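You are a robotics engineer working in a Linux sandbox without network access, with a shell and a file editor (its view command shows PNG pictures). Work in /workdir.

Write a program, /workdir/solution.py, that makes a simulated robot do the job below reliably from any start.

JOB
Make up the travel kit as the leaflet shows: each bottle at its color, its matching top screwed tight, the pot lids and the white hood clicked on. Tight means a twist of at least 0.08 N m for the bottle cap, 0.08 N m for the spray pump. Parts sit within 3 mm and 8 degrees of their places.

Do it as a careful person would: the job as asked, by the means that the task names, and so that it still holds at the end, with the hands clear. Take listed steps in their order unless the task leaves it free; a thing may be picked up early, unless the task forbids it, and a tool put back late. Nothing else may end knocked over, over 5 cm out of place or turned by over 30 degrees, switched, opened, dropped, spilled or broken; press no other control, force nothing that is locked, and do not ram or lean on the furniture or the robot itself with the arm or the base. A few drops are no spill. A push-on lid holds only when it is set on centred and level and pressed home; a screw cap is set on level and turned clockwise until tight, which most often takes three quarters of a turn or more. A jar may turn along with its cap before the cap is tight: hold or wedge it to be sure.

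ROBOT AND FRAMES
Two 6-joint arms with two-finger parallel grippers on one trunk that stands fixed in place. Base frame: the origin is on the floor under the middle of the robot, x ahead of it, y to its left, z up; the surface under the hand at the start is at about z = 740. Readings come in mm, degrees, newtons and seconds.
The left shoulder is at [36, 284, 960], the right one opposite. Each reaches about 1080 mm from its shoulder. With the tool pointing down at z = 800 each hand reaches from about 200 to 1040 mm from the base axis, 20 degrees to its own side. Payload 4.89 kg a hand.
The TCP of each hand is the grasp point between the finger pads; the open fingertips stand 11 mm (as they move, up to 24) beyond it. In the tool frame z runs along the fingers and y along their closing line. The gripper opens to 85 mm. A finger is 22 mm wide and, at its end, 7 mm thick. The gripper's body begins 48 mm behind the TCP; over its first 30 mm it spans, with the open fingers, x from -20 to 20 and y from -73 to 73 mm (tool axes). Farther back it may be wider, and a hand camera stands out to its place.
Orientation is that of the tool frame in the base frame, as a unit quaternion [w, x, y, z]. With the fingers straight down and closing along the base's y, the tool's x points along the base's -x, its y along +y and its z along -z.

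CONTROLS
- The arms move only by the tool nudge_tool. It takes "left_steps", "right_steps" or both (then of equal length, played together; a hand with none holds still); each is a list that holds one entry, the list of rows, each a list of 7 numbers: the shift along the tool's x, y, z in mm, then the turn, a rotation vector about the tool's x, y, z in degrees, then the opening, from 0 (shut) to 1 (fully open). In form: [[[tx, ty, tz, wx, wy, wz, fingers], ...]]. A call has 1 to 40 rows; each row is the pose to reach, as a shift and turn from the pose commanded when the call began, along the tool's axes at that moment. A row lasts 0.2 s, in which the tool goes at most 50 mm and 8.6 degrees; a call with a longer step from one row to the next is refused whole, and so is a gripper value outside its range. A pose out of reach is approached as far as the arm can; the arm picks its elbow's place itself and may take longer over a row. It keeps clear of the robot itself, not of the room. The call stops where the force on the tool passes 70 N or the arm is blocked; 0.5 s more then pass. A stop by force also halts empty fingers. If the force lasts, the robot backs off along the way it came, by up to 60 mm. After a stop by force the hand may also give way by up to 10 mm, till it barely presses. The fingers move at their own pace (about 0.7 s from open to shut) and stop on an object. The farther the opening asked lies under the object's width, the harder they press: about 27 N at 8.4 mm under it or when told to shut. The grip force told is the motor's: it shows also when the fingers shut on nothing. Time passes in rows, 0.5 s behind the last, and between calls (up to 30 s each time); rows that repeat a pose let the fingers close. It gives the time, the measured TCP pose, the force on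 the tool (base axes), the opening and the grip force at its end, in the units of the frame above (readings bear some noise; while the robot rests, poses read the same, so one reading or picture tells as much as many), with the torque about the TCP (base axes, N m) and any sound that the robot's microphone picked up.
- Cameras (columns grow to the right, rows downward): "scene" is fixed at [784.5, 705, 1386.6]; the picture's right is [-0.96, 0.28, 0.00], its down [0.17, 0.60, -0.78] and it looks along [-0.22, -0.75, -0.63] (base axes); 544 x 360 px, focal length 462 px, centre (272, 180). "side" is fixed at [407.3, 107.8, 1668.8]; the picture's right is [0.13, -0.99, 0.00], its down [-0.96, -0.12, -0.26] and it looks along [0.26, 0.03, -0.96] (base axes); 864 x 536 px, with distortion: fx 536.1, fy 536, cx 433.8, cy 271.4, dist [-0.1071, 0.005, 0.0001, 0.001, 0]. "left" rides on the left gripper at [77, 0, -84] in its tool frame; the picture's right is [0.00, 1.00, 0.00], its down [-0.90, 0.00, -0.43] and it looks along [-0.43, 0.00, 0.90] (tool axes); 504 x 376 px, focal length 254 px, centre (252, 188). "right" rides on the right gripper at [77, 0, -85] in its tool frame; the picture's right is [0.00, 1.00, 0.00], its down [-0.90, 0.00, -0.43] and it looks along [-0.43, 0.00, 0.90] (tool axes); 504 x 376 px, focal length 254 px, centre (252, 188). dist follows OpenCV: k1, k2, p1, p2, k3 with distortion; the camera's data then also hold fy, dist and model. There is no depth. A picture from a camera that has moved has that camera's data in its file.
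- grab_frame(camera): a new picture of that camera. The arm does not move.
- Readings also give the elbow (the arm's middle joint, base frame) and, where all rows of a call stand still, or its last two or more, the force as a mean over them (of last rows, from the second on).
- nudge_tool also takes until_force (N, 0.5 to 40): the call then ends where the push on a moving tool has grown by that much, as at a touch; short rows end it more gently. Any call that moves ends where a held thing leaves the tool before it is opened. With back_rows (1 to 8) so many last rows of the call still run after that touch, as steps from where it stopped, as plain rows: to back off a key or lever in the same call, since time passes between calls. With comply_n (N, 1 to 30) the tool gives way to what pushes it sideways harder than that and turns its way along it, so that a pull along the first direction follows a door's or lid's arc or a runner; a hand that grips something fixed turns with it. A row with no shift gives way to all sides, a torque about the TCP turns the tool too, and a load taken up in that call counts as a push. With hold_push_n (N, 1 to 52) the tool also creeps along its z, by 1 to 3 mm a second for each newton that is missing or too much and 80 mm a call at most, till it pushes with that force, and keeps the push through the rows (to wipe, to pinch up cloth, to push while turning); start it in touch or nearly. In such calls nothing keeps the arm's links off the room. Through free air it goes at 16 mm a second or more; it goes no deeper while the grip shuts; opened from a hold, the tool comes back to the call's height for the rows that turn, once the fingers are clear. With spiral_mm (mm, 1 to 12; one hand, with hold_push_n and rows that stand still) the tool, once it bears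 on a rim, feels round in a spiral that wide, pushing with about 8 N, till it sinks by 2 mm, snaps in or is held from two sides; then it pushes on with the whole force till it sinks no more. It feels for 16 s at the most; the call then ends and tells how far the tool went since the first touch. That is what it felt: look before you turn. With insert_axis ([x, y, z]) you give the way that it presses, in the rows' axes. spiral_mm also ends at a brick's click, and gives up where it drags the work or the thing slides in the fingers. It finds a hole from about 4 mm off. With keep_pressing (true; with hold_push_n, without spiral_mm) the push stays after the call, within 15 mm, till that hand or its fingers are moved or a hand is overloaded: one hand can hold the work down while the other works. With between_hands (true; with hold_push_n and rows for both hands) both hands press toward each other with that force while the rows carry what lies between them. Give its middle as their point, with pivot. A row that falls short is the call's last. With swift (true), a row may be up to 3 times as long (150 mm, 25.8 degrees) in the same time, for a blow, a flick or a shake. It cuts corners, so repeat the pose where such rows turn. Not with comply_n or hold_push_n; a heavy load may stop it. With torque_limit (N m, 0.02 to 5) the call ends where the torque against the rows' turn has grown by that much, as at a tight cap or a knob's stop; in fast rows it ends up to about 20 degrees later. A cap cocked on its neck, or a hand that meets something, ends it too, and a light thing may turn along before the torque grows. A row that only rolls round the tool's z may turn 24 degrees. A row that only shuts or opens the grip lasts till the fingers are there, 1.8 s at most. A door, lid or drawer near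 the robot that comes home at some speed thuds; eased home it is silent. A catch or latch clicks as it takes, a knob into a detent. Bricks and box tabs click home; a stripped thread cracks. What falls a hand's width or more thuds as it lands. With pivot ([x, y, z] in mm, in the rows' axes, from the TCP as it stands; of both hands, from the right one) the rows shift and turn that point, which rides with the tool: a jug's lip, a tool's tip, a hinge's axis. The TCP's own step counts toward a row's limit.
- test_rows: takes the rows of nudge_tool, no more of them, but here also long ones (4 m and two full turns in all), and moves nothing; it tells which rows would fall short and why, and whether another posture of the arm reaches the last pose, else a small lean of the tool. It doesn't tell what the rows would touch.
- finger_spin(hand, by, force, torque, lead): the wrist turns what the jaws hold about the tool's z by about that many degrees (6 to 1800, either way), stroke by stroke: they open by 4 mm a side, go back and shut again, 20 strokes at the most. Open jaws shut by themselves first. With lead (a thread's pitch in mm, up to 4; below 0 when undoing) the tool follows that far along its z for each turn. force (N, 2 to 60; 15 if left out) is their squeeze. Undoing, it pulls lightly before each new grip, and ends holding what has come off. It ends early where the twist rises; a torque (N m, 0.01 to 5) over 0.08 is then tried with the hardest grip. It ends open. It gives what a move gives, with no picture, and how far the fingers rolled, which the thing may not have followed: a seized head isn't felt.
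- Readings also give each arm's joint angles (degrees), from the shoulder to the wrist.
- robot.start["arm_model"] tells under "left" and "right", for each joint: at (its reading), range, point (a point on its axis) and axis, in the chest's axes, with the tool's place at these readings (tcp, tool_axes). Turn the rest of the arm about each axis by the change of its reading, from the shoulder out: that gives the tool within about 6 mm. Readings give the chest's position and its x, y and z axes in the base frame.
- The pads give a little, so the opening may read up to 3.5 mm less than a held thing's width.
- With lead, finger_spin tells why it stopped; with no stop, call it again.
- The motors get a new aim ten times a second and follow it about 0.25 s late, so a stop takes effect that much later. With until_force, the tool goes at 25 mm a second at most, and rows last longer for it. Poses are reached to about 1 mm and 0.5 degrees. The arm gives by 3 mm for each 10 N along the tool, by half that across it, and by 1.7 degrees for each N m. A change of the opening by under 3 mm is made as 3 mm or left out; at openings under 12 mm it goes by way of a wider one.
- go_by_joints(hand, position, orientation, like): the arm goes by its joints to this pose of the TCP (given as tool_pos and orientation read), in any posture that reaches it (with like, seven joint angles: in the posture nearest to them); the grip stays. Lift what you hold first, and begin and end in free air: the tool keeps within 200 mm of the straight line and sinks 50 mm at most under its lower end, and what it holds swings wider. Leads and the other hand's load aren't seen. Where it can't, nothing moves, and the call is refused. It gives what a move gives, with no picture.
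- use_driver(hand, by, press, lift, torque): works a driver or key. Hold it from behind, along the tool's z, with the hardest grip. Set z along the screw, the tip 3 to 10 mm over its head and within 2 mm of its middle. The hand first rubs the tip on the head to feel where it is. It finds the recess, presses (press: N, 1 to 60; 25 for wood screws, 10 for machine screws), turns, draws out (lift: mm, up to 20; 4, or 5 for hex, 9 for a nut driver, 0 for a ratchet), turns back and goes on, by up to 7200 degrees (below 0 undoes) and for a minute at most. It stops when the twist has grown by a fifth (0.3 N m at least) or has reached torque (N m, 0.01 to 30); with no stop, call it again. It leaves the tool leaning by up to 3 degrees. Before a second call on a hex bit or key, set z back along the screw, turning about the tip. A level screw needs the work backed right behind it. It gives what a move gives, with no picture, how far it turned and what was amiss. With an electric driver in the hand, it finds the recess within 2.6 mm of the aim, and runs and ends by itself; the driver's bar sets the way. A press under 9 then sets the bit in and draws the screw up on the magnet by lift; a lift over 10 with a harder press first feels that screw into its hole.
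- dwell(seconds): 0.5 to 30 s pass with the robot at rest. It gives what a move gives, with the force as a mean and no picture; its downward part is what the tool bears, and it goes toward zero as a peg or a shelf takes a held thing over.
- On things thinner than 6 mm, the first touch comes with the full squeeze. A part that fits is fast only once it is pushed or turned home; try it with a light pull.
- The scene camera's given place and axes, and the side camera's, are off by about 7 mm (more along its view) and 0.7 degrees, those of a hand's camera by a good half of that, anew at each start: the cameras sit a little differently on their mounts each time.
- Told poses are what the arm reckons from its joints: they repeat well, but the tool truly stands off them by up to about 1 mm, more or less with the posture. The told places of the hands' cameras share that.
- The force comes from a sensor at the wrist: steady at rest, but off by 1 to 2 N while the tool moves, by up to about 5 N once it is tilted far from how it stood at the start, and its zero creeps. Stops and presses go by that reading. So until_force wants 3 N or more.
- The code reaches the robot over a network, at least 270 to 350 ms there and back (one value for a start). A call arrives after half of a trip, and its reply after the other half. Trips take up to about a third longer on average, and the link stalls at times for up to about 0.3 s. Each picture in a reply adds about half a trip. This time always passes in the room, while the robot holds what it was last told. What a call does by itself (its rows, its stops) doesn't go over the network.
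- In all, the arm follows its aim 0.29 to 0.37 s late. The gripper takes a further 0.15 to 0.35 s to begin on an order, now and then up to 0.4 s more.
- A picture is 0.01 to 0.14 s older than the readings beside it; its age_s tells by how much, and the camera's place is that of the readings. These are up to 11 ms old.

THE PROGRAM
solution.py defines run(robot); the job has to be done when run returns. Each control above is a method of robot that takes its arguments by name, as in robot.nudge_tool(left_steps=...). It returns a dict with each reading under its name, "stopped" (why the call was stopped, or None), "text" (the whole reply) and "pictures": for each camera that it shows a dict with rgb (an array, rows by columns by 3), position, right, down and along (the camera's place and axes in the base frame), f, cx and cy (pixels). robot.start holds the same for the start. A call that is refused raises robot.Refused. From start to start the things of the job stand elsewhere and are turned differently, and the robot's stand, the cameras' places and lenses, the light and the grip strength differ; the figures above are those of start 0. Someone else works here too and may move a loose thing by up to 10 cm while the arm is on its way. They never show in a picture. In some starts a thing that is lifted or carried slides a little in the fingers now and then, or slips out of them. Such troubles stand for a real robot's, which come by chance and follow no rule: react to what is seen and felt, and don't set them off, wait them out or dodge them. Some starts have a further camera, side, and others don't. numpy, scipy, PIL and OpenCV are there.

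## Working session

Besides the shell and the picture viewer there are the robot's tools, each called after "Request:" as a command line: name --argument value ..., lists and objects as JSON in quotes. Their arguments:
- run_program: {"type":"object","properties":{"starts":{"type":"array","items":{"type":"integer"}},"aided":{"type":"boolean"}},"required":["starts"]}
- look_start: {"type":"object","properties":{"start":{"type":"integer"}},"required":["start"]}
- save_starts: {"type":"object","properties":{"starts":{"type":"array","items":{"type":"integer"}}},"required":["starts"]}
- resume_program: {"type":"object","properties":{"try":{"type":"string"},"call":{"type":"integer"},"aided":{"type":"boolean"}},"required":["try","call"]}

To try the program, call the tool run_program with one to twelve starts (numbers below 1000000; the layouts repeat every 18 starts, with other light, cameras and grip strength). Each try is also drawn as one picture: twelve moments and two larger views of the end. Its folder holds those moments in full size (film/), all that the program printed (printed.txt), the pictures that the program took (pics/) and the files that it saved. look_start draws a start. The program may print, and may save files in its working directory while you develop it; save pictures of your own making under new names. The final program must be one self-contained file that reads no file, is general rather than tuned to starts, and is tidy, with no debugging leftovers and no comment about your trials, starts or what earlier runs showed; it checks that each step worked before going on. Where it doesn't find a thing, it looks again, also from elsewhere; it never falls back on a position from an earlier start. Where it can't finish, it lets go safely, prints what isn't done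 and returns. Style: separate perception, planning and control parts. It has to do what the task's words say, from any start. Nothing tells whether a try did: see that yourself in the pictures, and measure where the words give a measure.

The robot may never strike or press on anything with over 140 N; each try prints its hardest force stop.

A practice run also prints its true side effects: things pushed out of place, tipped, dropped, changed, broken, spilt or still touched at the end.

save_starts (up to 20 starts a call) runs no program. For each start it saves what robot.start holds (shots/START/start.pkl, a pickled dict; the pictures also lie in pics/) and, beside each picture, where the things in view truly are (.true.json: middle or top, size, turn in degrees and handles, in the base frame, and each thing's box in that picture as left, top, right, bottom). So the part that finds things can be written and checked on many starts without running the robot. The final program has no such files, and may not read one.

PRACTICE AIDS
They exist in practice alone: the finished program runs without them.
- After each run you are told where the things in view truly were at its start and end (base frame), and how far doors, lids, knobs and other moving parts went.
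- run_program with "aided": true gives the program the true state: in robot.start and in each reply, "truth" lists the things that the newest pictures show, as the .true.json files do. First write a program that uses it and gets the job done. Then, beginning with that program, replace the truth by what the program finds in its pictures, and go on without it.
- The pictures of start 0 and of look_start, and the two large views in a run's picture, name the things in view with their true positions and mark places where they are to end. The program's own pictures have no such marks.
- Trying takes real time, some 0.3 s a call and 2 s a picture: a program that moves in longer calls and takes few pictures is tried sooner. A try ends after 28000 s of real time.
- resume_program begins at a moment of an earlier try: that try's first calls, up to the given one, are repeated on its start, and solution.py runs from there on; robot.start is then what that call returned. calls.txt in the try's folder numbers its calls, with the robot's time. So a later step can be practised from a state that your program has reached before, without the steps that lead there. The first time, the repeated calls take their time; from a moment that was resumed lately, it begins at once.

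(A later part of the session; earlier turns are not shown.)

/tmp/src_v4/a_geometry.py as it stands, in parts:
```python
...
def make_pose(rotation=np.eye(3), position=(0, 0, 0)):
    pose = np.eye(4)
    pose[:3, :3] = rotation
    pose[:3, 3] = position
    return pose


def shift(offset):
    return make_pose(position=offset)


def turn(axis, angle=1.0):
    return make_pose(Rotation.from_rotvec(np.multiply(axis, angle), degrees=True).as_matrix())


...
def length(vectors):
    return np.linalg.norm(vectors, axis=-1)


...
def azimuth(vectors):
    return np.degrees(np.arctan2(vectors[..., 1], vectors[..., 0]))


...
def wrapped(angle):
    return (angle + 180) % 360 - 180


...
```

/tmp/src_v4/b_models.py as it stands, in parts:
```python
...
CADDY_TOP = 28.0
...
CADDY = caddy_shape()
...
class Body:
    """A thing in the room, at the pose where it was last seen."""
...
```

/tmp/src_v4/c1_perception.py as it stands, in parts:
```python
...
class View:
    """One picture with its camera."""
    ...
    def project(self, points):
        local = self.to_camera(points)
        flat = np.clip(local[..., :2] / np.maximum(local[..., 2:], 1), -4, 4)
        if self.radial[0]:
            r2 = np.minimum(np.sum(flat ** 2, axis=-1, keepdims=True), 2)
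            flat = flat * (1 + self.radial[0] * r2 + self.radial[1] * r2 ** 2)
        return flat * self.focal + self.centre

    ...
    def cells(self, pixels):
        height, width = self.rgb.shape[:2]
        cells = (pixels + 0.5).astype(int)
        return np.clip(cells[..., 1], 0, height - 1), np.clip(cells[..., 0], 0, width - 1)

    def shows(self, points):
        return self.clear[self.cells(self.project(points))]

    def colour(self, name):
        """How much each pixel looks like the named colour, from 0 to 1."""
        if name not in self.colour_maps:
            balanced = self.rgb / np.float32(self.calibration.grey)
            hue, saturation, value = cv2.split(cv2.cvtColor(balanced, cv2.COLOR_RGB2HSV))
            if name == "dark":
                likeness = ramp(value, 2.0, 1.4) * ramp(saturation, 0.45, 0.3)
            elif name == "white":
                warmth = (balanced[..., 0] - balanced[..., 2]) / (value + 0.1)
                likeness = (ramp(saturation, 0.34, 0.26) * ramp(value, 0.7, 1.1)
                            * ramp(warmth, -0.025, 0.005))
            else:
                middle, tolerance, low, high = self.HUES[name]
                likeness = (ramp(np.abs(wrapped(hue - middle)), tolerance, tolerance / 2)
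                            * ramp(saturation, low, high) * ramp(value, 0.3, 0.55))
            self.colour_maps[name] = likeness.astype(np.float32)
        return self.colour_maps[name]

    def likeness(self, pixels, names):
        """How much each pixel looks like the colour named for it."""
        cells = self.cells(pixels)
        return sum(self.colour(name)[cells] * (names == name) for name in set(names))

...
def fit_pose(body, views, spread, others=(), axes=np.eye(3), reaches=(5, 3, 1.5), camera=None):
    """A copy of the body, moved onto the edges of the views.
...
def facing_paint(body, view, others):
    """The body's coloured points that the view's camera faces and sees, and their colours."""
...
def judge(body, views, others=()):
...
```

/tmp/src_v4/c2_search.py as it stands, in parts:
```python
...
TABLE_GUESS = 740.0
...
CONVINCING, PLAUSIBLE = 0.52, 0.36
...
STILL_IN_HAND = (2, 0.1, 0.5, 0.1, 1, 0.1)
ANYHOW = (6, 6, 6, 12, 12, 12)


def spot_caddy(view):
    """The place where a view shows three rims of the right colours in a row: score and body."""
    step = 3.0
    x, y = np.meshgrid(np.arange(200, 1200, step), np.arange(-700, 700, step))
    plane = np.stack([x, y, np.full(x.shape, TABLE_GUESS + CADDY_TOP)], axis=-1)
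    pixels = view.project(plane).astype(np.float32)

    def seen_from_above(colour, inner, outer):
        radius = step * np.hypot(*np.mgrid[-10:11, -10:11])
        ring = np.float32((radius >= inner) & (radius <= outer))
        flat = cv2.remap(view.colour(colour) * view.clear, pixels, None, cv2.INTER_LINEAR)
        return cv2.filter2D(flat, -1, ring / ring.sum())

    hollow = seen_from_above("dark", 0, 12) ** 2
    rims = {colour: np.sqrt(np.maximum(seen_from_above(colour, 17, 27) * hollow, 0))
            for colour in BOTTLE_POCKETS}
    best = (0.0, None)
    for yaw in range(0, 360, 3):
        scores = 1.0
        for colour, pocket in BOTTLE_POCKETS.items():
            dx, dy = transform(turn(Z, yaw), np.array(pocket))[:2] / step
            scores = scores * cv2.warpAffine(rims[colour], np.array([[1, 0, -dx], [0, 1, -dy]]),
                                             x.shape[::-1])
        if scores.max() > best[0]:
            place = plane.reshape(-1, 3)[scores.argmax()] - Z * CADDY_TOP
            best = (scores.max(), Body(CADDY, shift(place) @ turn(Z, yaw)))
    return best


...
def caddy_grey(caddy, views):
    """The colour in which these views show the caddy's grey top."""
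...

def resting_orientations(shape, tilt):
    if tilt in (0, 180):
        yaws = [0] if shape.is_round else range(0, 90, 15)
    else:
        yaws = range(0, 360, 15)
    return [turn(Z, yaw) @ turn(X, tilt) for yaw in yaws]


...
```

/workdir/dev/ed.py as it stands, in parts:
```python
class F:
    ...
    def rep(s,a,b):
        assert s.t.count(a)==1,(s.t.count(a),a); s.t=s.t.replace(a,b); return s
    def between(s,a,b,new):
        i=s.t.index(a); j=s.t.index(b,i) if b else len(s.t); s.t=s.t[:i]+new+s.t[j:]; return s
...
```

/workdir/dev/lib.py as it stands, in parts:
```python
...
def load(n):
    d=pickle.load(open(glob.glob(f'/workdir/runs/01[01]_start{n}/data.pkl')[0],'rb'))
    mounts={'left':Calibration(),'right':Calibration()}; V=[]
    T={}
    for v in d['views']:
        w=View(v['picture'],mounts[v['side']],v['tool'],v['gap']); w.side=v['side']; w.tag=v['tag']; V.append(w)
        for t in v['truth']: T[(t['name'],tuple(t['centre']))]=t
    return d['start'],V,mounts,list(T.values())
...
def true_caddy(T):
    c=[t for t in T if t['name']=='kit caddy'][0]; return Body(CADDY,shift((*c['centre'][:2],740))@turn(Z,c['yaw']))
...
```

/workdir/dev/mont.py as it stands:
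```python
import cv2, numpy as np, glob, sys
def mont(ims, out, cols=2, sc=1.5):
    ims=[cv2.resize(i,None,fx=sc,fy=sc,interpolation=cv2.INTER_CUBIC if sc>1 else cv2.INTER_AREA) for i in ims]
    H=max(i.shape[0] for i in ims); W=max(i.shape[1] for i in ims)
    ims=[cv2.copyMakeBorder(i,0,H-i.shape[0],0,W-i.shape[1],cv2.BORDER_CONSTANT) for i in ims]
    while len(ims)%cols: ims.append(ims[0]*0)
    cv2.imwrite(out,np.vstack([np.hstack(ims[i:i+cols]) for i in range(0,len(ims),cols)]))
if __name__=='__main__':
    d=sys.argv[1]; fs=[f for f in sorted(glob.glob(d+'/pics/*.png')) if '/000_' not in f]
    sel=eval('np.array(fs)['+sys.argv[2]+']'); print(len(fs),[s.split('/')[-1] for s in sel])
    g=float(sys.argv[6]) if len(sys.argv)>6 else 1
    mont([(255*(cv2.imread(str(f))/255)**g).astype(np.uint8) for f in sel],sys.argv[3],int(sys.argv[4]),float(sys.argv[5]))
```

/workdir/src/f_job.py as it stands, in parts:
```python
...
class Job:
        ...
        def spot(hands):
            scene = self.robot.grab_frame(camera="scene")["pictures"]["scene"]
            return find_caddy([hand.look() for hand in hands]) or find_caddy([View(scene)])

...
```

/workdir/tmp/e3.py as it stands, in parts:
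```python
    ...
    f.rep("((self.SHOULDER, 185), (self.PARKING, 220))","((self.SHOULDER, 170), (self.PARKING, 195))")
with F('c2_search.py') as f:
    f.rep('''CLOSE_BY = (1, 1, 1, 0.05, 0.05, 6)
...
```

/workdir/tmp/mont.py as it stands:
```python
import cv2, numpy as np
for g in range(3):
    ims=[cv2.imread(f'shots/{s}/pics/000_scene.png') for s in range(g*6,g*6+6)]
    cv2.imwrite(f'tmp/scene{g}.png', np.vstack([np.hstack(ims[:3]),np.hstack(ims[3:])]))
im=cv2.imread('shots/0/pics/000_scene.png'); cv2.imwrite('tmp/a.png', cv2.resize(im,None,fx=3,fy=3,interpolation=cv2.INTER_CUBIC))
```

```bash
cd /workdir; sed -n 300,600p src/f_job.py; cat dev/hook.py dev/lib.py dev/build.py
```

```text
        results = [self.calibrate(arm) for arm in (1, 0)]
        height = np.mean([caddy.pose[2, 3] for caddy, _ in results])
        for caddy, views in results:
            caddy.pose = raised(caddy.pose, height - caddy.pose[2, 3])
            self.bench.caddy = fit_pose(caddy, views, (2, 2, 0.001, 0.001, 0.001, 1),
                                        camera=views[0].calibration)

    def get_bearings(self):
        """Find the caddy and calibrate both hand cameras on it; tells whether that worked."""
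        for _ in range(3):
            try:
                self.locate_caddy()
                self.calibrate_both()
                return True
            except Setback as setback:
                print(f"Setting up: {setback}")
        return False

    def views_from(self, looks, extra_yaw=0):
        return [view for spot, distance, yaw, pitch in looks
                for view in self.look_at(spot, distance, yaw + extra_yaw, pitch)]

    def survey(self, attempts):
        """Look over the whole table, and again from ever other sides if a part does not show."""
        self.bench.surveyed = False
        views = self.views_from(self.SURVEY_LOOKS)
        self.bench.update(views)
        if not self.bench.all_found:
            views += self.views_from(self.SECOND_LOOKS, -45 * (attempts % 4))
            self.bench.update(views)
            self.bench.search(views, PLAUSIBLE)
        self.bench.surveyed = True

    def confirm(self, part, leeway):
        """Look at the part from where the hand is; gives the small shift since it was last seen.

        So close to the hand its colour may be lost in shade, and from low down it may be hidden.
        """
        views, others = [self.hand.look()], self.bench.bodies(without=part)
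        seen = fit_pose(part, views, CLOSE_BY, others)
        verdict = judge(seen, views, others)
        if verdict.seen < 0.4:
            return np.eye(4)
        if max(verdict.score, verdict.edges - 0.15) < PLAUSIBLE:
            raise Setback(f"the {part.kind.name} is not where it was")
        if length((seen.centre - part.centre)[:2]) > leeway:
            raise Setback(f"the {part.kind.name} has shifted")
        before, part.pose = part.pose, raised(seen.pose, part.centre[2] - seen.centre[2])
        return part.pose @ inverse(before)

    # ---- Moving a part

    def reach(self, part, tool, opening):
        """Bring the open fingers round the part, looking at it from above and once there."""
        hand = self.hand
        hand.opening = opening
        hand.travel(self.bench.airspace(), raised(tool, LOOK_HEIGHT))
        tool = self.confirm(part, 5) @ tool
        hand.move(raised(tool, hand.aim[2, 3] - tool[2, 3]))
        if hand.feel(tool, 5, 5) and hand.pose[2, 3] > tool[2, 3] + 2.5:
            raise Setback(f"the hand met something beside the {part.kind.name}")
        tool = self.confirm(part, 4) @ tool
        if length((tool - hand.aim)[:2, 3]) > 0.9:
            hand.move(shift((tool - hand.aim)[:3, 3] * (1, 1, 0)) @ hand.aim)

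    def poise(self, part, tool):
        """Look at the part from above, and hold the shut fingers just over it; gives tool anew."""
        hand = self.hand
        hand.opening = part.kind.width + 8
        hand.travel(self.bench.airspace(), raised(tool, 25))
        tool = self.confirm(part, 4) @ tool
        hand.set_opening(0.0)
        hand.move(raised(tool, hand.aim[2, 3] - tool[2, 3]), raised(tool, 5))
        return tool

    def drag_free(self, part, rank):
        """Draw a lying part out of a place where the fingers have no room beside it."""
        if not 45 < part.tilt < 135:
            raise Setback(f"the {part.kind.name} cannot be taken as it stands")
        arm, tool, stroke = self.planner(part).drag(rank)
        hand = self.use(arm)
        tool = self.poise(part, tool)
        hand.feel(raised(tool, -4), 3, 1)
        hand.drag(stroke, 3)
        hand.hoist(LOOK_HEIGHT)
        self.bench.surveyed = False

    def pick(self, plan):
        hand, part = self.use(plan.arm), plan.part
        part.pose = plan.source
        self.reach(part, part.pose @ plan.grasp, plan.opening)
        if not hand.grip(plan.width):
            raise Setback(f"the fingers shut at {hand.gap:.0f} mm on the {part.kind.name}")
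        self.bench.loose.remove(part)
        height = part.centre[2]
        part.pose = hand.pose @ inverse(plan.grasp)
        part.pose = raised(part.pose, height - part.centre[2])
        view = hand.look()
        self.bench.track(part, [view], GRIPPED, axes=turn(Z, azimuth(hand.pose[:3, 1]))[:3, :3])
        seen = fit_pose(part, [view], STILL_IN_HAND, axes=hand.pose[:3, :3])
        self.held = Load(part, plan.width, inverse(hand.pose) @ part.pose,
                         inverse(hand.pose) @ seen.pose, hand.aim)

    def carry(self, target):
        """Take the held part over its target, and see whether it has slid on the way."""
        hand, load = self.hand, self.held
        hand.travel(self.bench.airspace(),
                    raised(target @ inverse(load.in_hand), LOOK_HEIGHT + 15), [load.points])
        if abs(hand.gap - load.width) > 4.5:
            raise Setback(f"the {load.part.kind.name} is no longer in the fingers")
        view = hand.look()
        load.part.pose = hand.pose @ load.appearance
        seen = fit_in_hand(load.part, view)
        if not seen:
            raise Setback(f"the {load.part.kind.name} does not sit in the fingers as it should")
        slide = inverse(hand.pose) @ seen.pose @ inverse(load.appearance)
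        if length(seen.centre - load.part.centre) > 1.2 or length(rotation_vector(slide)) > 3:
            load.in_hand, load.appearance = slide @ load.in_hand, slide @ load.appearance
        load.part.pose = hand.pose @ load.in_hand
        return view

    def lower(self, step, target):
        """Lower the held part onto target by feel; if it lands high, feel round for the way in.

        A screw top that has caught would take its bottle along, so in doubt it is left on.
        """
        hand, load = self.hand, self.held
        highest = step.rim + 1 if step.fastening == "screw" else (step.slack + step.rim) / 2
        tool = target @ inverse(load.in_hand)
        entry = max(self.bench.relief().overlap(transform(tool, load.points), 0), 0)
        hand.move(raised(tool, hand.aim[2, 3] - tool[2, 3]))
        for radius in (3.5, 6):
            hand.move(raised(tool, entry + 6))
            hand.feel(raised(tool, -6), 4, 2)
            if hand.pose[2, 3] > tool[2, 3] + step.slack + 2.5:
                hand.seek(8, radius)
            height = hand.pose[2, 3] - tool[2, 3]
            if height < highest:
                return
            hand.hoist(entry + 6 - height)
        raise Setback(f"the {load.part.kind.name} stops {height:.0f} mm above its place")

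    def release(self):
        """Open the fingers round the part, and draw them up clear of it."""
        self.hand.set_opening(max(self.held.width + 8, 12))
        self.held = None
        self.hand.hoist(LOOK_HEIGHT)

    def put_down(self, target):
        """Set the held part on the table, where it is loose again."""
        hand, load = self.hand, self.held
        tool = target @ inverse(load.in_hand)
        hand.move(raised(tool, hand.aim[2, 3] - tool[2, 3]), raised(tool, 15))
        hand.feel(raised(tool, -6), 3.5, 1.5)
        self.release()
        load.part.pose = target
        if self.bench.track(load.part, [hand.look()]):
            self.bench.loose.append(load.part)
        else:
            self.bench.surveyed = False

    def bring(self, step):
        """Move a loose part for this step to its seat, or first to where it is easier to take."""
        bench = self.bench
        parts = [part for part in bench.loose if part.kind is step.kind]
        if not parts:
            raise Setback(f"no {step.kind.name} is in sight")
        seat = bench.seat(step)
        part = min(parts, key=lambda part: length(part.centre - seat[:3, 3]))
        plan = plan_move(self.planner(part, step.tried), raised(seat, step.slack), bench.loose)
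        if not plan:
            step.drags += 1
            self.drag_free(part, rank=int(step.drags % 3 == 0))
            return
        step.turned, step.fastened = 0.0, False
        for hand in self.hands:
            hand.sounds.clear()
        step.tried.append(plan.source @ plan.grasp)
        self.pick(plan)
        step.tried.append(plan.target @ plan.grasp)
        view = self.carry(plan.target)
        if not plan.to_seat:
            self.put_down(plan.target)
            return
        bench.track_caddy(view, part)
        target = raised(bench.seat(step) @ inverse(seat) @ plan.target, -step.slack)
        if base := step.base:
            if not bench.track(base.part, [view], ON_TABLE, [part]):
                raise Setback(f"the {base.kind.name} is not in its place")
            target = shift((base.part.pose - bench.seat(base))[:3, 3] * (1, 1, 0)) @ target
        self.lower(step, target)
        self.release()
        part.pose = raised(target, step.slack)
        step.part = part

    # ---- Fastening and checking

    def screw_tight(self, step):
        part, kind = step.part, step.kind
        opening = kind.width + 10
        collar = transform(part.pose, Z * (kind.holds[0].low + 3))
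        arm, tool = self.planner(part).from_above(collar, kind.width, opening, turning=True)
        hand = self.use(arm)
        self.reach(part, tool, opening)
        if not hand.grip(kind.width):
            raise Setback(f"the fingers shut at {hand.gap:.0f} mm on the {kind.name}")
        hand.feel(raised(hand.aim, -2.5), 4, 0.8)
        angle, tight = hand.twist(900, torque=TIGHT_TORQUE, lead=THREAD_LEAD)
        step.turned += angle
        cocked = tight and step.turned < LEAST_TURN
        if cocked:
            hand.twist(-step.turned - 90)
        hand.set_opening(opening)
        hand.hoist(LOOK_HEIGHT)
        if cocked:
            self.bench.unseat(step)
            raise Setback(f"the {kind.name} jammed before it was screwed down")
        if not tight:
            raise Setback(f"the {kind.name} has not come tight")

    def press_home(self, step):
        part = step.part
        arm, tool = self.planner(part).from_above(transform(part.pose, Z * part.shape.height))
        hand = self.use(arm)
        tool = self.poise(part, tool)
        hand.feel(raised(tool, -22), CLICK_FORCE, 0.7)
        hand.move(raised(tool, 25))
        hand.set_opening(part.kind.width + 8)
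        if not any("snap" in sound for hand in self.hands for sound in hand.sounds):
            self.bench.unseat(step)
            raise Setback(f"the {part.kind.name} did not click")

    def check(self, step):
        """See that the step's part sits where it is to end."""
        step.part.pose = make_pose(step.part.pose[:3, :3], self.bench.seat(step)[:3, 3])
        self.confirm(step.part, 5)

    # ---- The order of things

    def let_go(self):
        """After a setback: put back what is still held, open the fingers, and rise."""
        hand, load, self.held = self.hand, self.held, None
        airspace = self.bench.airspace()
        if load:
            with contextlib.suppress(Setback):
                hand.set_opening(0.0)
                if hand.gap > 1.5:
                    hand.travel(airspace, raised(load.taken_from, LOOK_HEIGHT), [load.points])
                    hand.feel(raised(load.taken_from, -2), 4, 3)
        if hand.opening == 0:
            hand.set_opening(hand.gap + 9)
        rise = rise_needed(hand.model, airspace, hand.aim[None], gripper_points(round(hand.gap)))
        hand.hoist(np.clip(rise[0], 0, 120))

    def attempt(self, step):
        """Look over the table if that is due, and take the step as far as one move goes."""
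        if not self.bench.surveyed:
            self.survey(step.attempts)
            if step is not self.bench.next_step():
                return
        if not step.part:
            self.bring(step)
        if step.part:
            if step.fastening and not step.fastened:
                (self.screw_tight if step.fastening == "screw" else self.press_home)(step)
                step.fastened = True
            self.check(step)
            step.done = True
        if not self.bench.next_step():
            self.bench.inspect(self.views_from(self.FINAL_LOOKS))

    def run(self):
        if not self.get_bearings():
            return
        while step := self.bench.next_step():
            try:
                self.attempt(step)
            except Setback as setback:
                print(f"{step.kind.name}: {setback}")
                self.bench.surveyed = False
                with contextlib.suppress(Setback):
                    self.let_go()
            step.attempts += 1
        with contextlib.suppress(Setback):
            self.park(self.hand)


def run(robot):
    job = Job(robot)
    job.run()
    undone = [step.kind.name for step in job.bench.steps if not step.done]
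    print(f"Not done: {', '.join(undone)}" if undone else "The travel kit is made up.")


# ---- development hooks (not part of the final program)
import pickle, time, traceback
_LOG=open('log.txt','w'); _REC=[]; _T=[0.0]; _TRUTH=[None]
np.set_printoptions(suppress=True,precision=1,linewidth=200)
def _log(*a): print('[%d %.0f]'%(len(_REC),_T[0]),*[str(x).replace('array','') for x in a],file=_LOG,flush=True)
class _Proxy:
    def __init__(s,r): s._r=r; s.start=r.start; s.Refused=r.Refused
    def __getattr__(s,k):
        def call(**kw):
            o=getattr(s._r,k)(**kw); _REC.append((k,kw,o)); _T[0]=o.get('time',_T[0])
            if 'truth' in o: _TRUTH[0]=o['truth']
            ex=[l[:110] for l in o['text'].split('\n') if l and not l.startswith(('left','right','chest','time','stops so far','truth','stopped: the force on the tool changed')) and 'as much as was asked' not in l]
            if ex and k!='grab_frame': _log('   ',k,ex)
            return o
        return call
def _true(b):
    if not _TRUTH[0] or b.kind is None: return ''
    c=[t for t in _TRUTH[0] if b.kind.name.split()[-1] in t['name'].split()[-1]]
    if not c: return ''
    t=min(c,key=lambda t:length(b.centre-t['centre'])); return 'err %s tilt %s'%(b.centre-t['centre'],t['tilt'])
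def _wrap(owner,name,after):
    g=globals(); f=getattr(owner,name) if owner else g[name]
    def w(*a,**k):
        t0=time.process_time(); r=f(*a,**k); after(r,time.process_time()-t0,*a,**k); return r
    setattr(owner,name,w) if owner else g.__setitem__(name,w)
_V=[None]
_wrap(None,'judge',lambda r,t,*a,**k:_V.__setitem__(0,r))
def _v(): return 'e%.2f c%.2f s%.1f'%(_V[0].edges,_V[0].colour,_V[0].seen)
_track=Bench.track
def _tr(s,part,views,*a,**k):
    c=part.centre; r=_track(s,part,views,*a,**k)
    if len(views)==1 or not r: _log('  track',part.kind.name,r,_v(),'d',part.centre-c,_true(part))
    return r
Bench.track=_tr
_cf=Job.confirm
def _cf2(s,part,*a):
    c=part.centre
    try: return _cf(s,part,*a)
    finally: _log('  track',part.kind.name,'confirm',_v(),'d',part.centre-c,_true(part))
Job.confirm=_cf2
_tc=Bench.track_caddy
def _tc2(s,v,h):
    p=s.caddy.pose; _tc(s,v,h); _log('  caddy',_v(),'d',(s.caddy.pose-p)[:3,3],'yaw %.2f'%azimuth(s.caddy.pose[:3,0]))
Bench.track_caddy=_tc2
_wrap(Bench,'search',lambda r,t,s,v,least:_log('survey %.0fs'%t,len(v),len(s.fixtures),'; '.join('%s %s t%.0f %.2f'%(b.kind.name,transform(inverse(s.caddy.pose),b.centre).round(),b.tilt,judge(b,v,s.bodies(b)).score) for b in s.loose),'MISSING',[k.name for k in s.missing()]))
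_wrap(Job,'calibrate',lambda r,t,s,a:pickle.dump({**{h.side:(h.calibration.correction,h.calibration.grey) for h in s.hands},'caddy':s.bench.caddy.pose},open('cal.pkl','wb')))
_wrap(Hand,'seek',lambda r,t,s,f,rad:_log('  seek',rad,'z %.1f'%s.pose[2,3]))
_wrap(Job,'carry',lambda r,t,s,tg:_log('  carried',_true(s.held.part)))
_wrap(Job,'calibrate',lambda r,t,s,a:_log('cal',a,_v(),s.bench.caddy.pose[:3,3],s.hands[a].calibration.correction[:3,3]))
_wrap(None,'plan_move',lambda r,t,g,*a:_log('PLAN ROLL STAGE',g.part.kind.name) if not r else _log('PLAN',r.part.kind.name,'%.1fs'%t,'direct' if r.to_seat else 'STAGE %.0f'%angle_between(r.target[:3,2],Z),'cost %.1f arm %d w %.0f open %.0f'%(r.cost,r.arm,r.width,r.opening),'lean/yaw',[(round(length(l)),round(y)) for l,y in (lean_and_yaw(p@r.grasp) for p in (r.source,r.target))],'tip',transform(r.grasp,Z*fingertip(r.width))))
_wrap(None,'fit_in_hand',lambda r,t,p,v,*a:_log('  inhand',_v(),r and ((r.centre-p.centre)@v.tool[:3,:3],rotation_vector(r.pose@inverse(p.pose))@v.tool[:3,:3],_true(p),_true(r))))
_wrap(Hand,'feel',lambda r,t,s,goal,force,step:_log('  feel',force,r,'above goal',(s.pose-goal)[:3,3],'F',s.force))
_wrap(Hand,'grip',lambda r,t,s,w:_log('  grip',r,s.gap,s.squeeze))
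_insp=Bench.inspect
def _insp2(s,views):
    out=[]
    for st in s.steps:
        if st.part and st not in [q.base for q in s.steps if q.part]:
            f,v=s.measure(st.part,views)
            out.append('%s %s %.2f s%.1f'%(st.kind.name,transform(inverse(s.seat(st)),f.pose[:3,3]),v.score,v.seen))
    if out: _log('inspect','; '.join(out))
    return _insp(s,views)
Bench.inspect=_insp2
def _vs_truth(r,t,s,views,least):
    T={(q['name'],tuple(q['centre'])):q for k,kw,o in _REC[-30:] if k=='grab_frame' and any(o['pictures'][kw['camera']]['position'][0]==v.told[0,3] for v in views) for q in o.get('truth',[])}
    out=[]
    for (n,c),q in T.items():
        if n.split()[-1] in('bottle','cap','pump','hood','pot','lid','funnel') and n!='filter cap':
            m=[b for b in s.bodies() if b.kind and b.kind.name.split()[-1]==n.split()[-1]]
            b=min(m,key=lambda b:length(b.centre-c),default=None)
            if b is None or length(b.centre-c)>4.5 or abs(b.tilt-q['tilt'])>10: out.append('%s true %s t%d; got %s'%(n,transform(inverse(s.caddy.pose),np.array(c)).round(),q['tilt'],b and ((b.centre-c).round(),round(b.tilt))))
            elif q['tilt']>8: out.append('(%s t%d ok)'%(n,q['tilt']))
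    if out: _log('TRUTH',' | '.join(out))
_wrap(Bench,'search',_vs_truth)
_wrap(Hand,'_read',lambda r,t,s,o:s.__dict__.update(squeeze=o[s.side+'_gripper_force'],force=np.array(o[s.side+'_wrist_force'])))
_si=Setback.__init__
Setback.__init__=lambda s,m:(_si(s,m),_log('SETBACK',m))[0]
_run=run
def run(robot):
    try: _run(_Proxy(robot))
    finally:
        pickle.dump((robot.start,_REC),open('rec.pkl','wb')); print('cpu %.0f'%time.process_time())
import sys,glob,pickle,time
sys.path.insert(0,'/workdir/dev')
exec(compile(''.join(open(f).read() for f in sorted(glob.glob('/workdir/src/*.py'))),'ALL','exec'))
from mont import mont
np.set_printoptions(suppress=True,precision=2,linewidth=200)
def load(n):
    d=pickle.load(open(glob.glob(f'/workdir/runs/01[01]_start{n}/data.pkl')[0],'rb'))
    mounts={'left':Calibration(),'right':Calibration()}; V=[]
    T={}
    for v in d['views']:
        w=View(v['picture'],mounts[v['side']],v['tool'],v['gap']); w.side=v['side']; w.tag=v['tag']; V.append(w)
        for t in v['truth']: T[(t['name'],tuple(t['centre']))]=t
    return d['start'],V,mounts,list(T.values())
STARTS=[18,19,20,21,23,24,25,26,27,28,29]
def true_caddy(T):
    c=[t for t in T if t['name']=='kit caddy'][0]; return Body(CADDY,shift((*c['centre'][:2],740))@turn(Z,c['yaw']))
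NAMES={'square shampoo bottle':[BOTTLES['teal']],'square lotion bottle':[BOTTLES['yellow']],'square spray bottle':[BOTTLES['pink']],'little pot':[POT],'little funnel':[FUNNEL],'bottle cap':list(CAPS.values()),'spray pump':[PUMP],'pump hood':[HOOD],'pot lid':[LID]}
def true_body(t,k=None):
    k=k or NAMES[t['name']][0]
    return Body(k.shape,shift(t['centre'])@turn(Z,t['yaw'])@turn(X,-t['tilt'])@shift(-k.shape.middle),k)
def overlay(v,bodies,box=None,sc=4,g=.7,others=()):
    im=cv2.resize((255*(np.clip(v.rgb[...,::-1],0,255)/255)**g).astype(np.uint8),None,fx=sc,fy=sc,interpolation=cv2.INTER_CUBIC)
    for b in bodies:
        t=Trace(b,v,[o for o in list(bodies)+list(others) if o is not b],1.5)
        for q,w in zip(t.pixels,t.weights): cv2.circle(im,tuple(((q+.5)*sc-.5).round().astype(int).tolist()),1,(0,255,0) if w>.5 else (0,0,255),-1)
    if box is not None:
        c=v.project(box[0]); r=int(box[1]*v.focal/length(box[0]-v.pose[:3,3])*sc)
        im=cv2.getRectSubPix(im,(2*r,2*r),tuple(((c+.5)*sc).tolist())); im=cv2.resize(im,(box[2],box[2]),interpolation=cv2.INTER_AREA)
    return im
def loadcal(n):
    st,V,M,T=load(n); C=pickle.load(open('/workdir/tmp/cal.pkl','rb'))
    for h in M: M[h].correction=C[n,h][0]; M[h].grey=caddy_grey(Body(CADDY,C[n,h][1]),[v for v in V if v.side==h and v.tag=='cal'])
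    return st,V,M,T,{h:Body(CADDY,C[n,h][1]) for h in M}
def loadrec(d):
    """A run's record, with a view for each grab_frame call (numbered as in log.txt)."""
    import re
    st,rec=pickle.load(open(f'/workdir/runs/{d}/rec.pkl','rb'))[:2]
    cal={'left':Calibration(),'right':Calibration()}
    try:
        c=pickle.load(open(f'/workdir/runs/{d}/cal.pkl','rb'))
        for h in cal: cal[h].correction,cal[h].grey=c[h]
        caddy=Body(CADDY,c['caddy'])
    except FileNotFoundError: caddy=None
    V={}
    for i,(k,kw,o) in enumerate(rec):
        if k=='grab_frame' and kw['camera'] in cal:
            h=kw['camera']; p=o if f'{h}_tool_pos' in o else next((r[2] for r in rec[i::-1] if f'{h}_tool_pos' in r[2]),st)
            w,x,y,z=p[f'{h}_orientation']; tool=make_pose(Rotation.from_quat([x,y,z,w]).as_matrix(),p[f'{h}_tool_pos'])
            v=View(o['pictures'][h],cal[h],tool,p[f'{h}_finger_gap']); v.side=h; v.truth=o.get('truth'); V[i+1]=v
    if caddy is None:
        for h in cal:
            vs=[v for v in V.values() if v.side==h][:6]
            caddy=fit_pose(find_caddy(vs[:1]),vs,(8,8,8,.01,.01,3),camera=cal[h],reaches=(16,12,8,5,3,1.5))
            for v in vs: del v.clear
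            cal[h].grey=caddy_grey(caddy,vs)
            for v in vs: v.colour_maps={}
    return st,rec,V,caddy
def truth_of(v,name,near=None):
    c=[t for t in v.truth if name in t['name']]
    return min(c,key=lambda t:length(np.array(t['centre'])-(v.tool[:3,3] if near is None else near)))
import sys,glob
src=''.join(open(f).read() for f in sorted(glob.glob('/workdir/src/*.py')))
extra=''.join(open(f).read() for f in sys.argv[1:])
open('/workdir/solution.py','w').write(src.rstrip('\n')+'\n'+extra)
```

```bash
cd /workdir; cp -r src /tmp/src_v5; ls runs | wc -l; python3 - <<'E'
import glob,pickle,numpy as np
np.set_printoptions(suppress=True,precision=2,linewidth=200)
G=[]
for f in sorted(glob.glob('runs/*/cal.pkl')):
    c=pickle.load(open(f,'rb')); s=f.split('/')[1].split('start')[1]
    for h in('left','right'):
        g=np.array(c[h][1],float); G.append((s,h,*g))
seen={}
for s,h,r,g,b in G: seen[s,h]=(r,g,b)
A=np.array(list(seen.values())); A=A[np.abs(A-(54,52,49)).sum(1)>0]
print(len(A)); print('g',np.percentile(A[:,1],[0,5,25,50,75,95,100])); print('r/g',np.percentile(A[:,0]/A[:,1],[0,5,25,50,75,95,100])); print('b/g',np.percentile(A[:,2]/A[:,1],[0,5,25,50,75,95,100]))
E
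ls runs/030_start125 runs/030_start125/pics | head -30; du -sh runs; df -h /workdir | tail -1; nproc
```

```text
101
86
g [34.9  38.87 46.54 51.18 55.08 61.97 74.44]
r/g [0.9  0.95 0.98 1.01 1.04 1.07 1.11]
b/g [0.89 0.91 0.94 0.96 0.99 1.03 1.04]
runs/030_start125:
calls.txt
film
film.png
log.txt
pics
printed.txt
rec.pkl
solution.py

runs/030_start125/pics:
000_left.json
000_left.png
000_right.json
000_right.png
000_scene.json
000_scene.png
000_side.json
000_side.png
001_scene.json
001_scene.png
002_left.json
002_left.png
003_right.json
003_right.png
007_right.json
007_right.png
010_right.json
010_right.png
012_right.json
7.5G	runs
/dev/vda        252G  9.3G   72G  12% /
2
```

```bash
cd /workdir; cat > tmp/g125.py <<'E'
exec(open('/workdir/dev/lib.py').read())
st,rec=pickle.load(open('/workdir/runs/030_start125/rec.pkl','rb'))[:2]
ims=[]
for i,(k,kw,o) in enumerate(rec[:24]):
    if k=='grab_frame':
        p=o['pictures'][kw['camera']]; v=View(p)
        T=[t for t in o['truth'] if t['name']=='kit caddy']
        if T:
            c=true_caddy(T); 
            try: g=caddy_grey(c,[v])
            except Exception as e: g=None
        else: g=None
        print(i+1,kw,np.array(g) if g else None,'med',np.median(v.rgb.reshape(-1,3),0),'mean',v.rgb.reshape(-1,3).mean(0),'p99',np.percentile(v.rgb.reshape(-1,3),99,axis=0))
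        ims.append(cv2.resize(np.asarray(p['rgb'])[...,::-1],(378,282)))
while len(ims)<9: ims.append(ims[0]*0)
cv2.imwrite('tmp/m.png',np.vstack([np.hstack(ims[i:i+3]) for i in (0,3,6)]))
E
python3 tmp/g125.py
```

```text
1 {'camera': 'scene'} None med [89.86 90.82 81.7 ] mean [93.7  93.32 87.08] p99 [207.29 207.94 208.69]
2 {'camera': 'left'} None med [153.76 147.78 122.9 ] mean [128.97 122.62 107.62] p99 [217.63 214.84 198.03]
3 {'camera': 'right'} None med [129.72 142.84 136.09] mean [126.05 138.63 131.63] p99 [252.71 254.88 254.72]
6 {'camera': 'right'} [ 87.24  99.55 102.34] med [130.26 142.51 138.26] mean [134.57 146.02 143.12] p99 [254.95 254.98 254.95]
8 {'camera': 'right'} [57.27 66.41 68.96] med [112.16 122.02 121.73] mean [112.76 123.55 119.28] p99 [249.41 254.88 254.78]
10 {'camera': 'right'} [78.66 90.95 92.64] med [118.96 130.31 124.99] mean [122.8  135.35 131.45] p99 [253.12 254.86 254.36]
12 {'camera': 'right'} [64.75 75.12 77.93] med [124.37 126.75 124.35] mean [124.13 130.8  124.79] p99 [254.54 254.89 254.72]
14 {'camera': 'right'} [73.15 84.26 86.3 ] med [118.01 132.52 125.61] mean [118.51 132.53 129.31] p99 [239.27 254.87 248.36]
16 {'camera': 'right'} [73.67 85.05 87.14] med [124.47 137.28 122.8 ] mean [121.44 134.53 127.75] p99 [251.84 254.87 254.72]
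17 {'camera': 'scene'} [46.12 46.12 48.04] med [89.23 92.79 82.34] mean [90.61 91.63 86.18] p99 [198.59 195.39 192.31]
18 {'camera': 'left'} [50.37 51.4  53.07] med [125.43 120.28  96.43] mean [115.09 110.98  91.76] p99 [204.56 201.84 177.29]
19 {'camera': 'right'} [76.37 88.09 90.46] med [127.49 140.69 125.78] mean [124.31 137.41 130.64] p99 [254.59 254.89 254.78]
21 {'camera': 'right'} [72.16 82.45 84.79] med [118.4  128.54 127.36] mean [118.14 130.56 127.03] p99 [250.35 254.83 254.45]
23 {'camera': 'right'} [55.87 64.37 67.4 ] med [117.2  128.58 126.45] mean [113.21 124.67 120.43] p99 [246.57 254.83 254.74]
```

View /workdir/tmp/m.png

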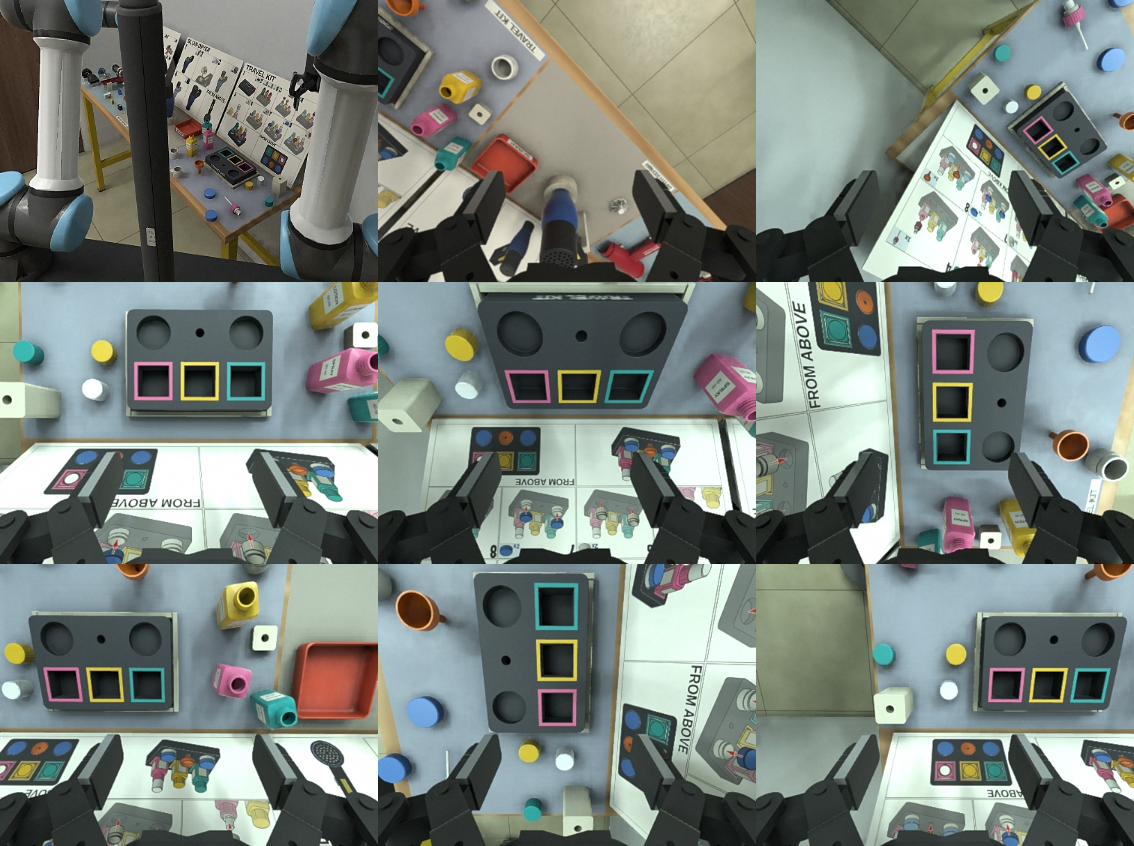

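```bash
cd /workdir; python3 - <<'E'
import sys; sys.path.insert(0,'/workdir/dev')
from ed import F
with F('c1_perception.py') as f:
    f.rep('''        if name not in self.colour_maps:
            balanced = self.rgb / np.float32(self.calibration.grey)
''','''        grey = self.calibration.grey
        if (name, grey) not in self.colour_maps:
            balanced = np.minimum(self.rgb / np.float32(grey), np.float32(250 / max(grey)))
''')
    f.rep('''            self.colour_maps[name] = likeness.astype(np.float32)
        return self.colour_maps[name]
''','''            self.colour_maps[name, grey] = likeness.astype(np.float32)
        return self.colour_maps[name, grey]
''')
with F('c2_search.py') as f:
    f.rep('''ANYHOW = (6, 6, 6, 12, 12, 12)
''','''ANYHOW = (6, 6, 6, 12, 12, 12)

# How a camera of unknown brightness and colour cast may show the caddy's grey.
GREY_GUESSES = [(level * red, level, level * blue) for level in (58, 95, 32) for red, blue in
                ((1, 0.96), (0.86, 1.05), (1.16, 0.87), (0.88, 0.82), (1.14, 1.12))]
''')
    f.between('def spot_caddy(view):','    step = 3.0','''def spot_caddy(view):
    """The caddy where a view shows three rims of the right colours in a row, or None."""
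''')
    f.rep('''    best = (0.0, None)
    for yaw in range(0, 360, 3):
        scores = 1.0
''','''    best, caddy = 0.002, None
    if np.prod([rim.max() for rim in rims.values()]) < best:
        return None
    for yaw in range(0, 360, 3):
        scores = 1.0
''')
    f.between('        if scores.max() > best[0]:','def resting_orientations','''        if scores.max() > best:
            place = plane.reshape(-1, 3)[scores.argmax()] - Z * CADDY_TOP
            best, caddy = scores.max(), Body(CADDY, shift(place) @ turn(Z, yaw))
    return caddy


def caddy_grey(caddy, views):
    """The colour in which these views show the caddy's grey top."""
    samples = []
    for view in views:
        points, names = facing_paint(caddy, view, ())
        points = points[(names == "dark") & view.shows(points)]
        samples += list(view.rgb[view.cells(view.project(points))])
    return tuple(np.median(samples, axis=0).clip(1)) if samples else views[0].calibration.grey


def find_caddy(views):
    """The caddy as the clearest of these views shows it, or None; their greys are not known yet."""
    for guess in GREY_GUESSES:
        found = []
        for view in views:
            view.calibration.grey = guess
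            if caddy := spot_caddy(view):
                caddy = fit_pose(caddy, [view], (8, 8, 12, 0.5, 0.5, 4), reaches=(12, 8, 5, 3))
                view.calibration.grey = caddy_grey(caddy, [view])
                verdict = judge(caddy, [view])
                if verdict.score > PLAUSIBLE and verdict.seen > 0.5:
                    found.append((verdict.score * verdict.seen, caddy.pose))
        if found:
            pose = max(found, key=lambda pair: pair[0])[1]
            return Body(CADDY, shift((*pose[:2, 3], TABLE_GUESS)) @ turn(Z, azimuth(pose[:3, 0])))
    return None


''')
E
cat dev/ed.py; sed -n 1,85p src/c2_search.py
```

```text
class F:
    def __init__(s,n): s.n='/workdir/src/'+n; s.t=open(s.n).read()
    def rep(s,a,b):
        assert s.t.count(a)==1,(s.t.count(a),a); s.t=s.t.replace(a,b); return s
    def between(s,a,b,new):
        i=s.t.index(a); j=s.t.index(b,i) if b else len(s.t); s.t=s.t[:i]+new+s.t[j:]; return s
    def add(s,t): s.t+=t; return s
    def __enter__(s): return s
    def __exit__(s,*a):
        if a[0] is None: open(s.n,'w').write(s.t)

# ======================================================================================
# Perception: finding things
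# ======================================================================================

TABLE_GUESS = 740.0
WORK_AREA = ((-370, 245), (-225, 100))
CONVINCING, PLAUSIBLE = 0.52, 0.36

# How far a fit may shift a body along x, y and z, and turn it about them.
ON_TABLE = (4, 4, 0.05, 0.05, 0.05, 6)
CLOSE_BY = (1, 1, 1.5, 0.05, 0.05, 6)
UPRIGHT = (2, 2, 4, 0.05, 0.05, 1)
GRIPPED = (0.1, 3, 0.05, 0.05, 0.05, 0.05)
STILL_IN_HAND = (2, 0.1, 0.5, 0.1, 1, 0.1)
ANYHOW = (6, 6, 6, 12, 12, 12)

# How a camera of unknown brightness and colour cast may show the caddy's grey.
GREY_GUESSES = [(level * red, level, level * blue) for level in (58, 95, 32) for red, blue in
                ((1, 0.96), (0.86, 1.05), (1.16, 0.87), (0.88, 0.82), (1.14, 1.12))]


def spot_caddy(view):
    """The caddy where a view shows three rims of the right colours in a row, or None."""
    step = 3.0
    x, y = np.meshgrid(np.arange(200, 1200, step), np.arange(-700, 700, step))
    plane = np.stack([x, y, np.full(x.shape, TABLE_GUESS + CADDY_TOP)], axis=-1)
    pixels = view.project(plane).astype(np.float32)

    def seen_from_above(colour, inner, outer):
        radius = step * np.hypot(*np.mgrid[-10:11, -10:11])
        ring = np.float32((radius >= inner) & (radius <= outer))
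        flat = cv2.remap(view.colour(colour) * view.clear, pixels, None, cv2.INTER_LINEAR)
        return cv2.filter2D(flat, -1, ring / ring.sum())

    hollow = seen_from_above("dark", 0, 12) ** 2
    rims = {colour: np.sqrt(np.maximum(seen_from_above(colour, 17, 27) * hollow, 0))
            for colour in BOTTLE_POCKETS}
    best, caddy = 0.002, None
    if np.prod([rim.max() for rim in rims.values()]) < best:
        return None
    for yaw in range(0, 360, 3):
        scores = 1.0
        for colour, pocket in BOTTLE_POCKETS.items():
            dx, dy = transform(turn(Z, yaw), np.array(pocket))[:2] / step
            scores = scores * cv2.warpAffine(rims[colour], np.array([[1, 0, -dx], [0, 1, -dy]]),
                                             x.shape[::-1])
        if scores.max() > best:
            place = plane.reshape(-1, 3)[scores.argmax()] - Z * CADDY_TOP
            best, caddy = scores.max(), Body(CADDY, shift(place) @ turn(Z, yaw))
    return caddy


def caddy_grey(caddy, views):
    """The colour in which these views show the caddy's grey top."""
    samples = []
    for view in views:
        points, names = facing_paint(caddy, view, ())
        points = points[(names == "dark") & view.shows(points)]
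        samples += list(view.rgb[view.cells(view.project(points))])
    return tuple(np.median(samples, axis=0).clip(1)) if samples else views[0].calibration.grey


def find_caddy(views):
    """The caddy as the clearest of these views shows it, or None; their greys are not known yet."""
    for guess in GREY_GUESSES:
        found = []
        for view in views:
            view.calibration.grey = guess
            if caddy := spot_caddy(view):
                caddy = fit_pose(caddy, [view], (8, 8, 12, 0.5, 0.5, 4), reaches=(12, 8, 5, 3))
                view.calibration.grey = caddy_grey(caddy, [view])
                verdict = judge(caddy, [view])
                if verdict.score > PLAUSIBLE and verdict.seen > 0.5:
                    found.append((verdict.score * verdict.seen, caddy.pose))
        if found:
            pose = max(found, key=lambda pair: pair[0])[1]
            return Body(CADDY, shift((*pose[:2, 3], TABLE_GUESS)) @ turn(Z, azimuth(pose[:3, 0])))
    return None


def resting_orientations(shape, tilt):
    if tilt in (0, 180):
        yaws = [0] if shape.is_round else range(0, 90, 15)
    else:
```

```bash
cd /workdir; ls shots | wc -l; ls shots/0 shots/0/pics 2>/dev/null | head -20; cat > tmp/mkspot.py <<'E'
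exec(open('/workdir/dev/lib.py').read())
out={}
for d in sorted(glob.glob('/workdir/runs/*/rec.pkl'))[::-1]:
    s=int(d.split('start')[1].split('/')[0])
    if s in out: continue
    try: st,rec=pickle.load(open(d,'rb'))[:2]
    except Exception as e: continue
    if st['time']>1: continue
    P=[];T=None
    for i,(k,kw,o) in enumerate(rec[:60]):
        if k=='grab_frame':
            h=kw['camera']; tool=gap=None
            if h in('left','right'):
                p=o if f'{h}_tool_pos' in o else next((r[2] for r in rec[i::-1] if f'{h}_tool_pos' in r[2]),st)
                w,x,y,z=p[f'{h}_orientation']; tool=make_pose(Rotation.from_quat([x,y,z,w]).as_matrix(),p[f'{h}_tool_pos']); gap=p[f'{h}_finger_gap']
            if len(P)<9: P.append((h,o['pictures'][h],tool,gap))
            c=[t for t in o.get('truth') or [] if t['name']=='kit caddy']
            if c and T is None: T=c
    if T: out[s]=(P,T)
pickle.dump(out,open('/workdir/tmp/spot.pkl','wb')); print(len(out),sorted(out))
E
OMP_NUM_THREADS=1 python3 tmp/mkspot.py
cat > tmp/spot.py <<'E'
exec(open('/workdir/dev/lib.py').read())
D=pickle.load(open('/workdir/tmp/spot.pkl','rb')); rng=np.random.default_rng(int(sys.argv[1])); amp=float(sys.argv[2])
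tot={}
for s,(P,T) in sorted(D.items()):
    c=true_caddy(T); row=[]
    for i,(h,p,tool,gap) in enumerate(P[:5]):
        g=np.exp(amp*(rng.uniform(-.5,.5)+rng.uniform(-.13,.13,3)))
        q=dict(p); q['rgb']=np.clip(np.asarray(p['rgb'])*g,0,255).astype(np.uint8)
        v=View(q,None,tool,gap); t0=time.time(); f=find_caddy([v]); dt=time.time()-t0
        if f is None: r='-'
        else:
            e=length(f.pose[:3,3]-c.pose[:3,3]); a=abs(wrapped(azimuth(f.pose[:3,0])-azimuth(c.pose[:3,0])))
            r='ok' if e<45 and a<10 else 'FALSE'
            if r=='FALSE': print(s,i,h,'false',e,a,g,judge(f,[v]))
        if r=='-' and i>=3: print(s,i,h,'miss',g,np.array(caddy_grey(c,[v])))
        tot.setdefault(i,[]).append((r,dt))
for i,l in tot.items(): print(i,{k:sum(r==k for r,_ in l) for k in('ok','-','FALSE')},'t %.1f max %.1f'%(np.mean([t for _,t in l]),max(t for _,t in l)))
E
export OMP_NUM_THREADS=1; (python3 tmp/spot.py 0 0 > tmp/spot0.txt 2>&1 &  python3 tmp/spot.py 1 1 > tmp/spot1.txt 2>&1; wait); cat tmp/spot0.txt; echo; cat tmp/spot1.txt
```

```text
18
shots/0:
pics
start.pkl

shots/0/pics:
000_left.json
000_left.png
000_left.true.json
000_right.json
000_right.png
000_right.true.json
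000_scene.json
000_scene.png
000_scene.true.json
000_side.json
000_side.png
000_side.true.json
45 [1, 3, 4, 5, 10, 12, 18, 36, 37, 38, 42, 43, 44, 45, 47, 49, 50, 51, 52, 53, 57, 102, 104, 112, 113, 114, 115, 116, 117, 118, 119, 120, 121, 122, 123, 124, 125, 126, 127, 128, 129, 130, 131, 132, 133]
0 {'ok': 45, '-': 0, 'FALSE': 0} t 0.3 max 0.4
1 {'ok': 26, '-': 19, 'FALSE': 0} t 2.1 max 4.8
2 {'ok': 37, '-': 8, 'FALSE': 0} t 1.1 max 5.0
3 {'ok': 45, '-': 0, 'FALSE': 0} t 0.3 max 0.6
4 {'ok': 45, '-': 0, 'FALSE': 0} t 0.3 max 0.4

0 {'ok': 45, '-': 0, 'FALSE': 0} t 0.5 max 3.3
1 {'ok': 27, '-': 18, 'FALSE': 0} t 2.0 max 4.7
2 {'ok': 39, '-': 6, 'FALSE': 0} t 1.1 max 4.8
3 {'ok': 45, '-': 0, 'FALSE': 0} t 0.4 max 1.0
4 {'ok': 45, '-': 0, 'FALSE': 0} t 0.3 max 0.6
```

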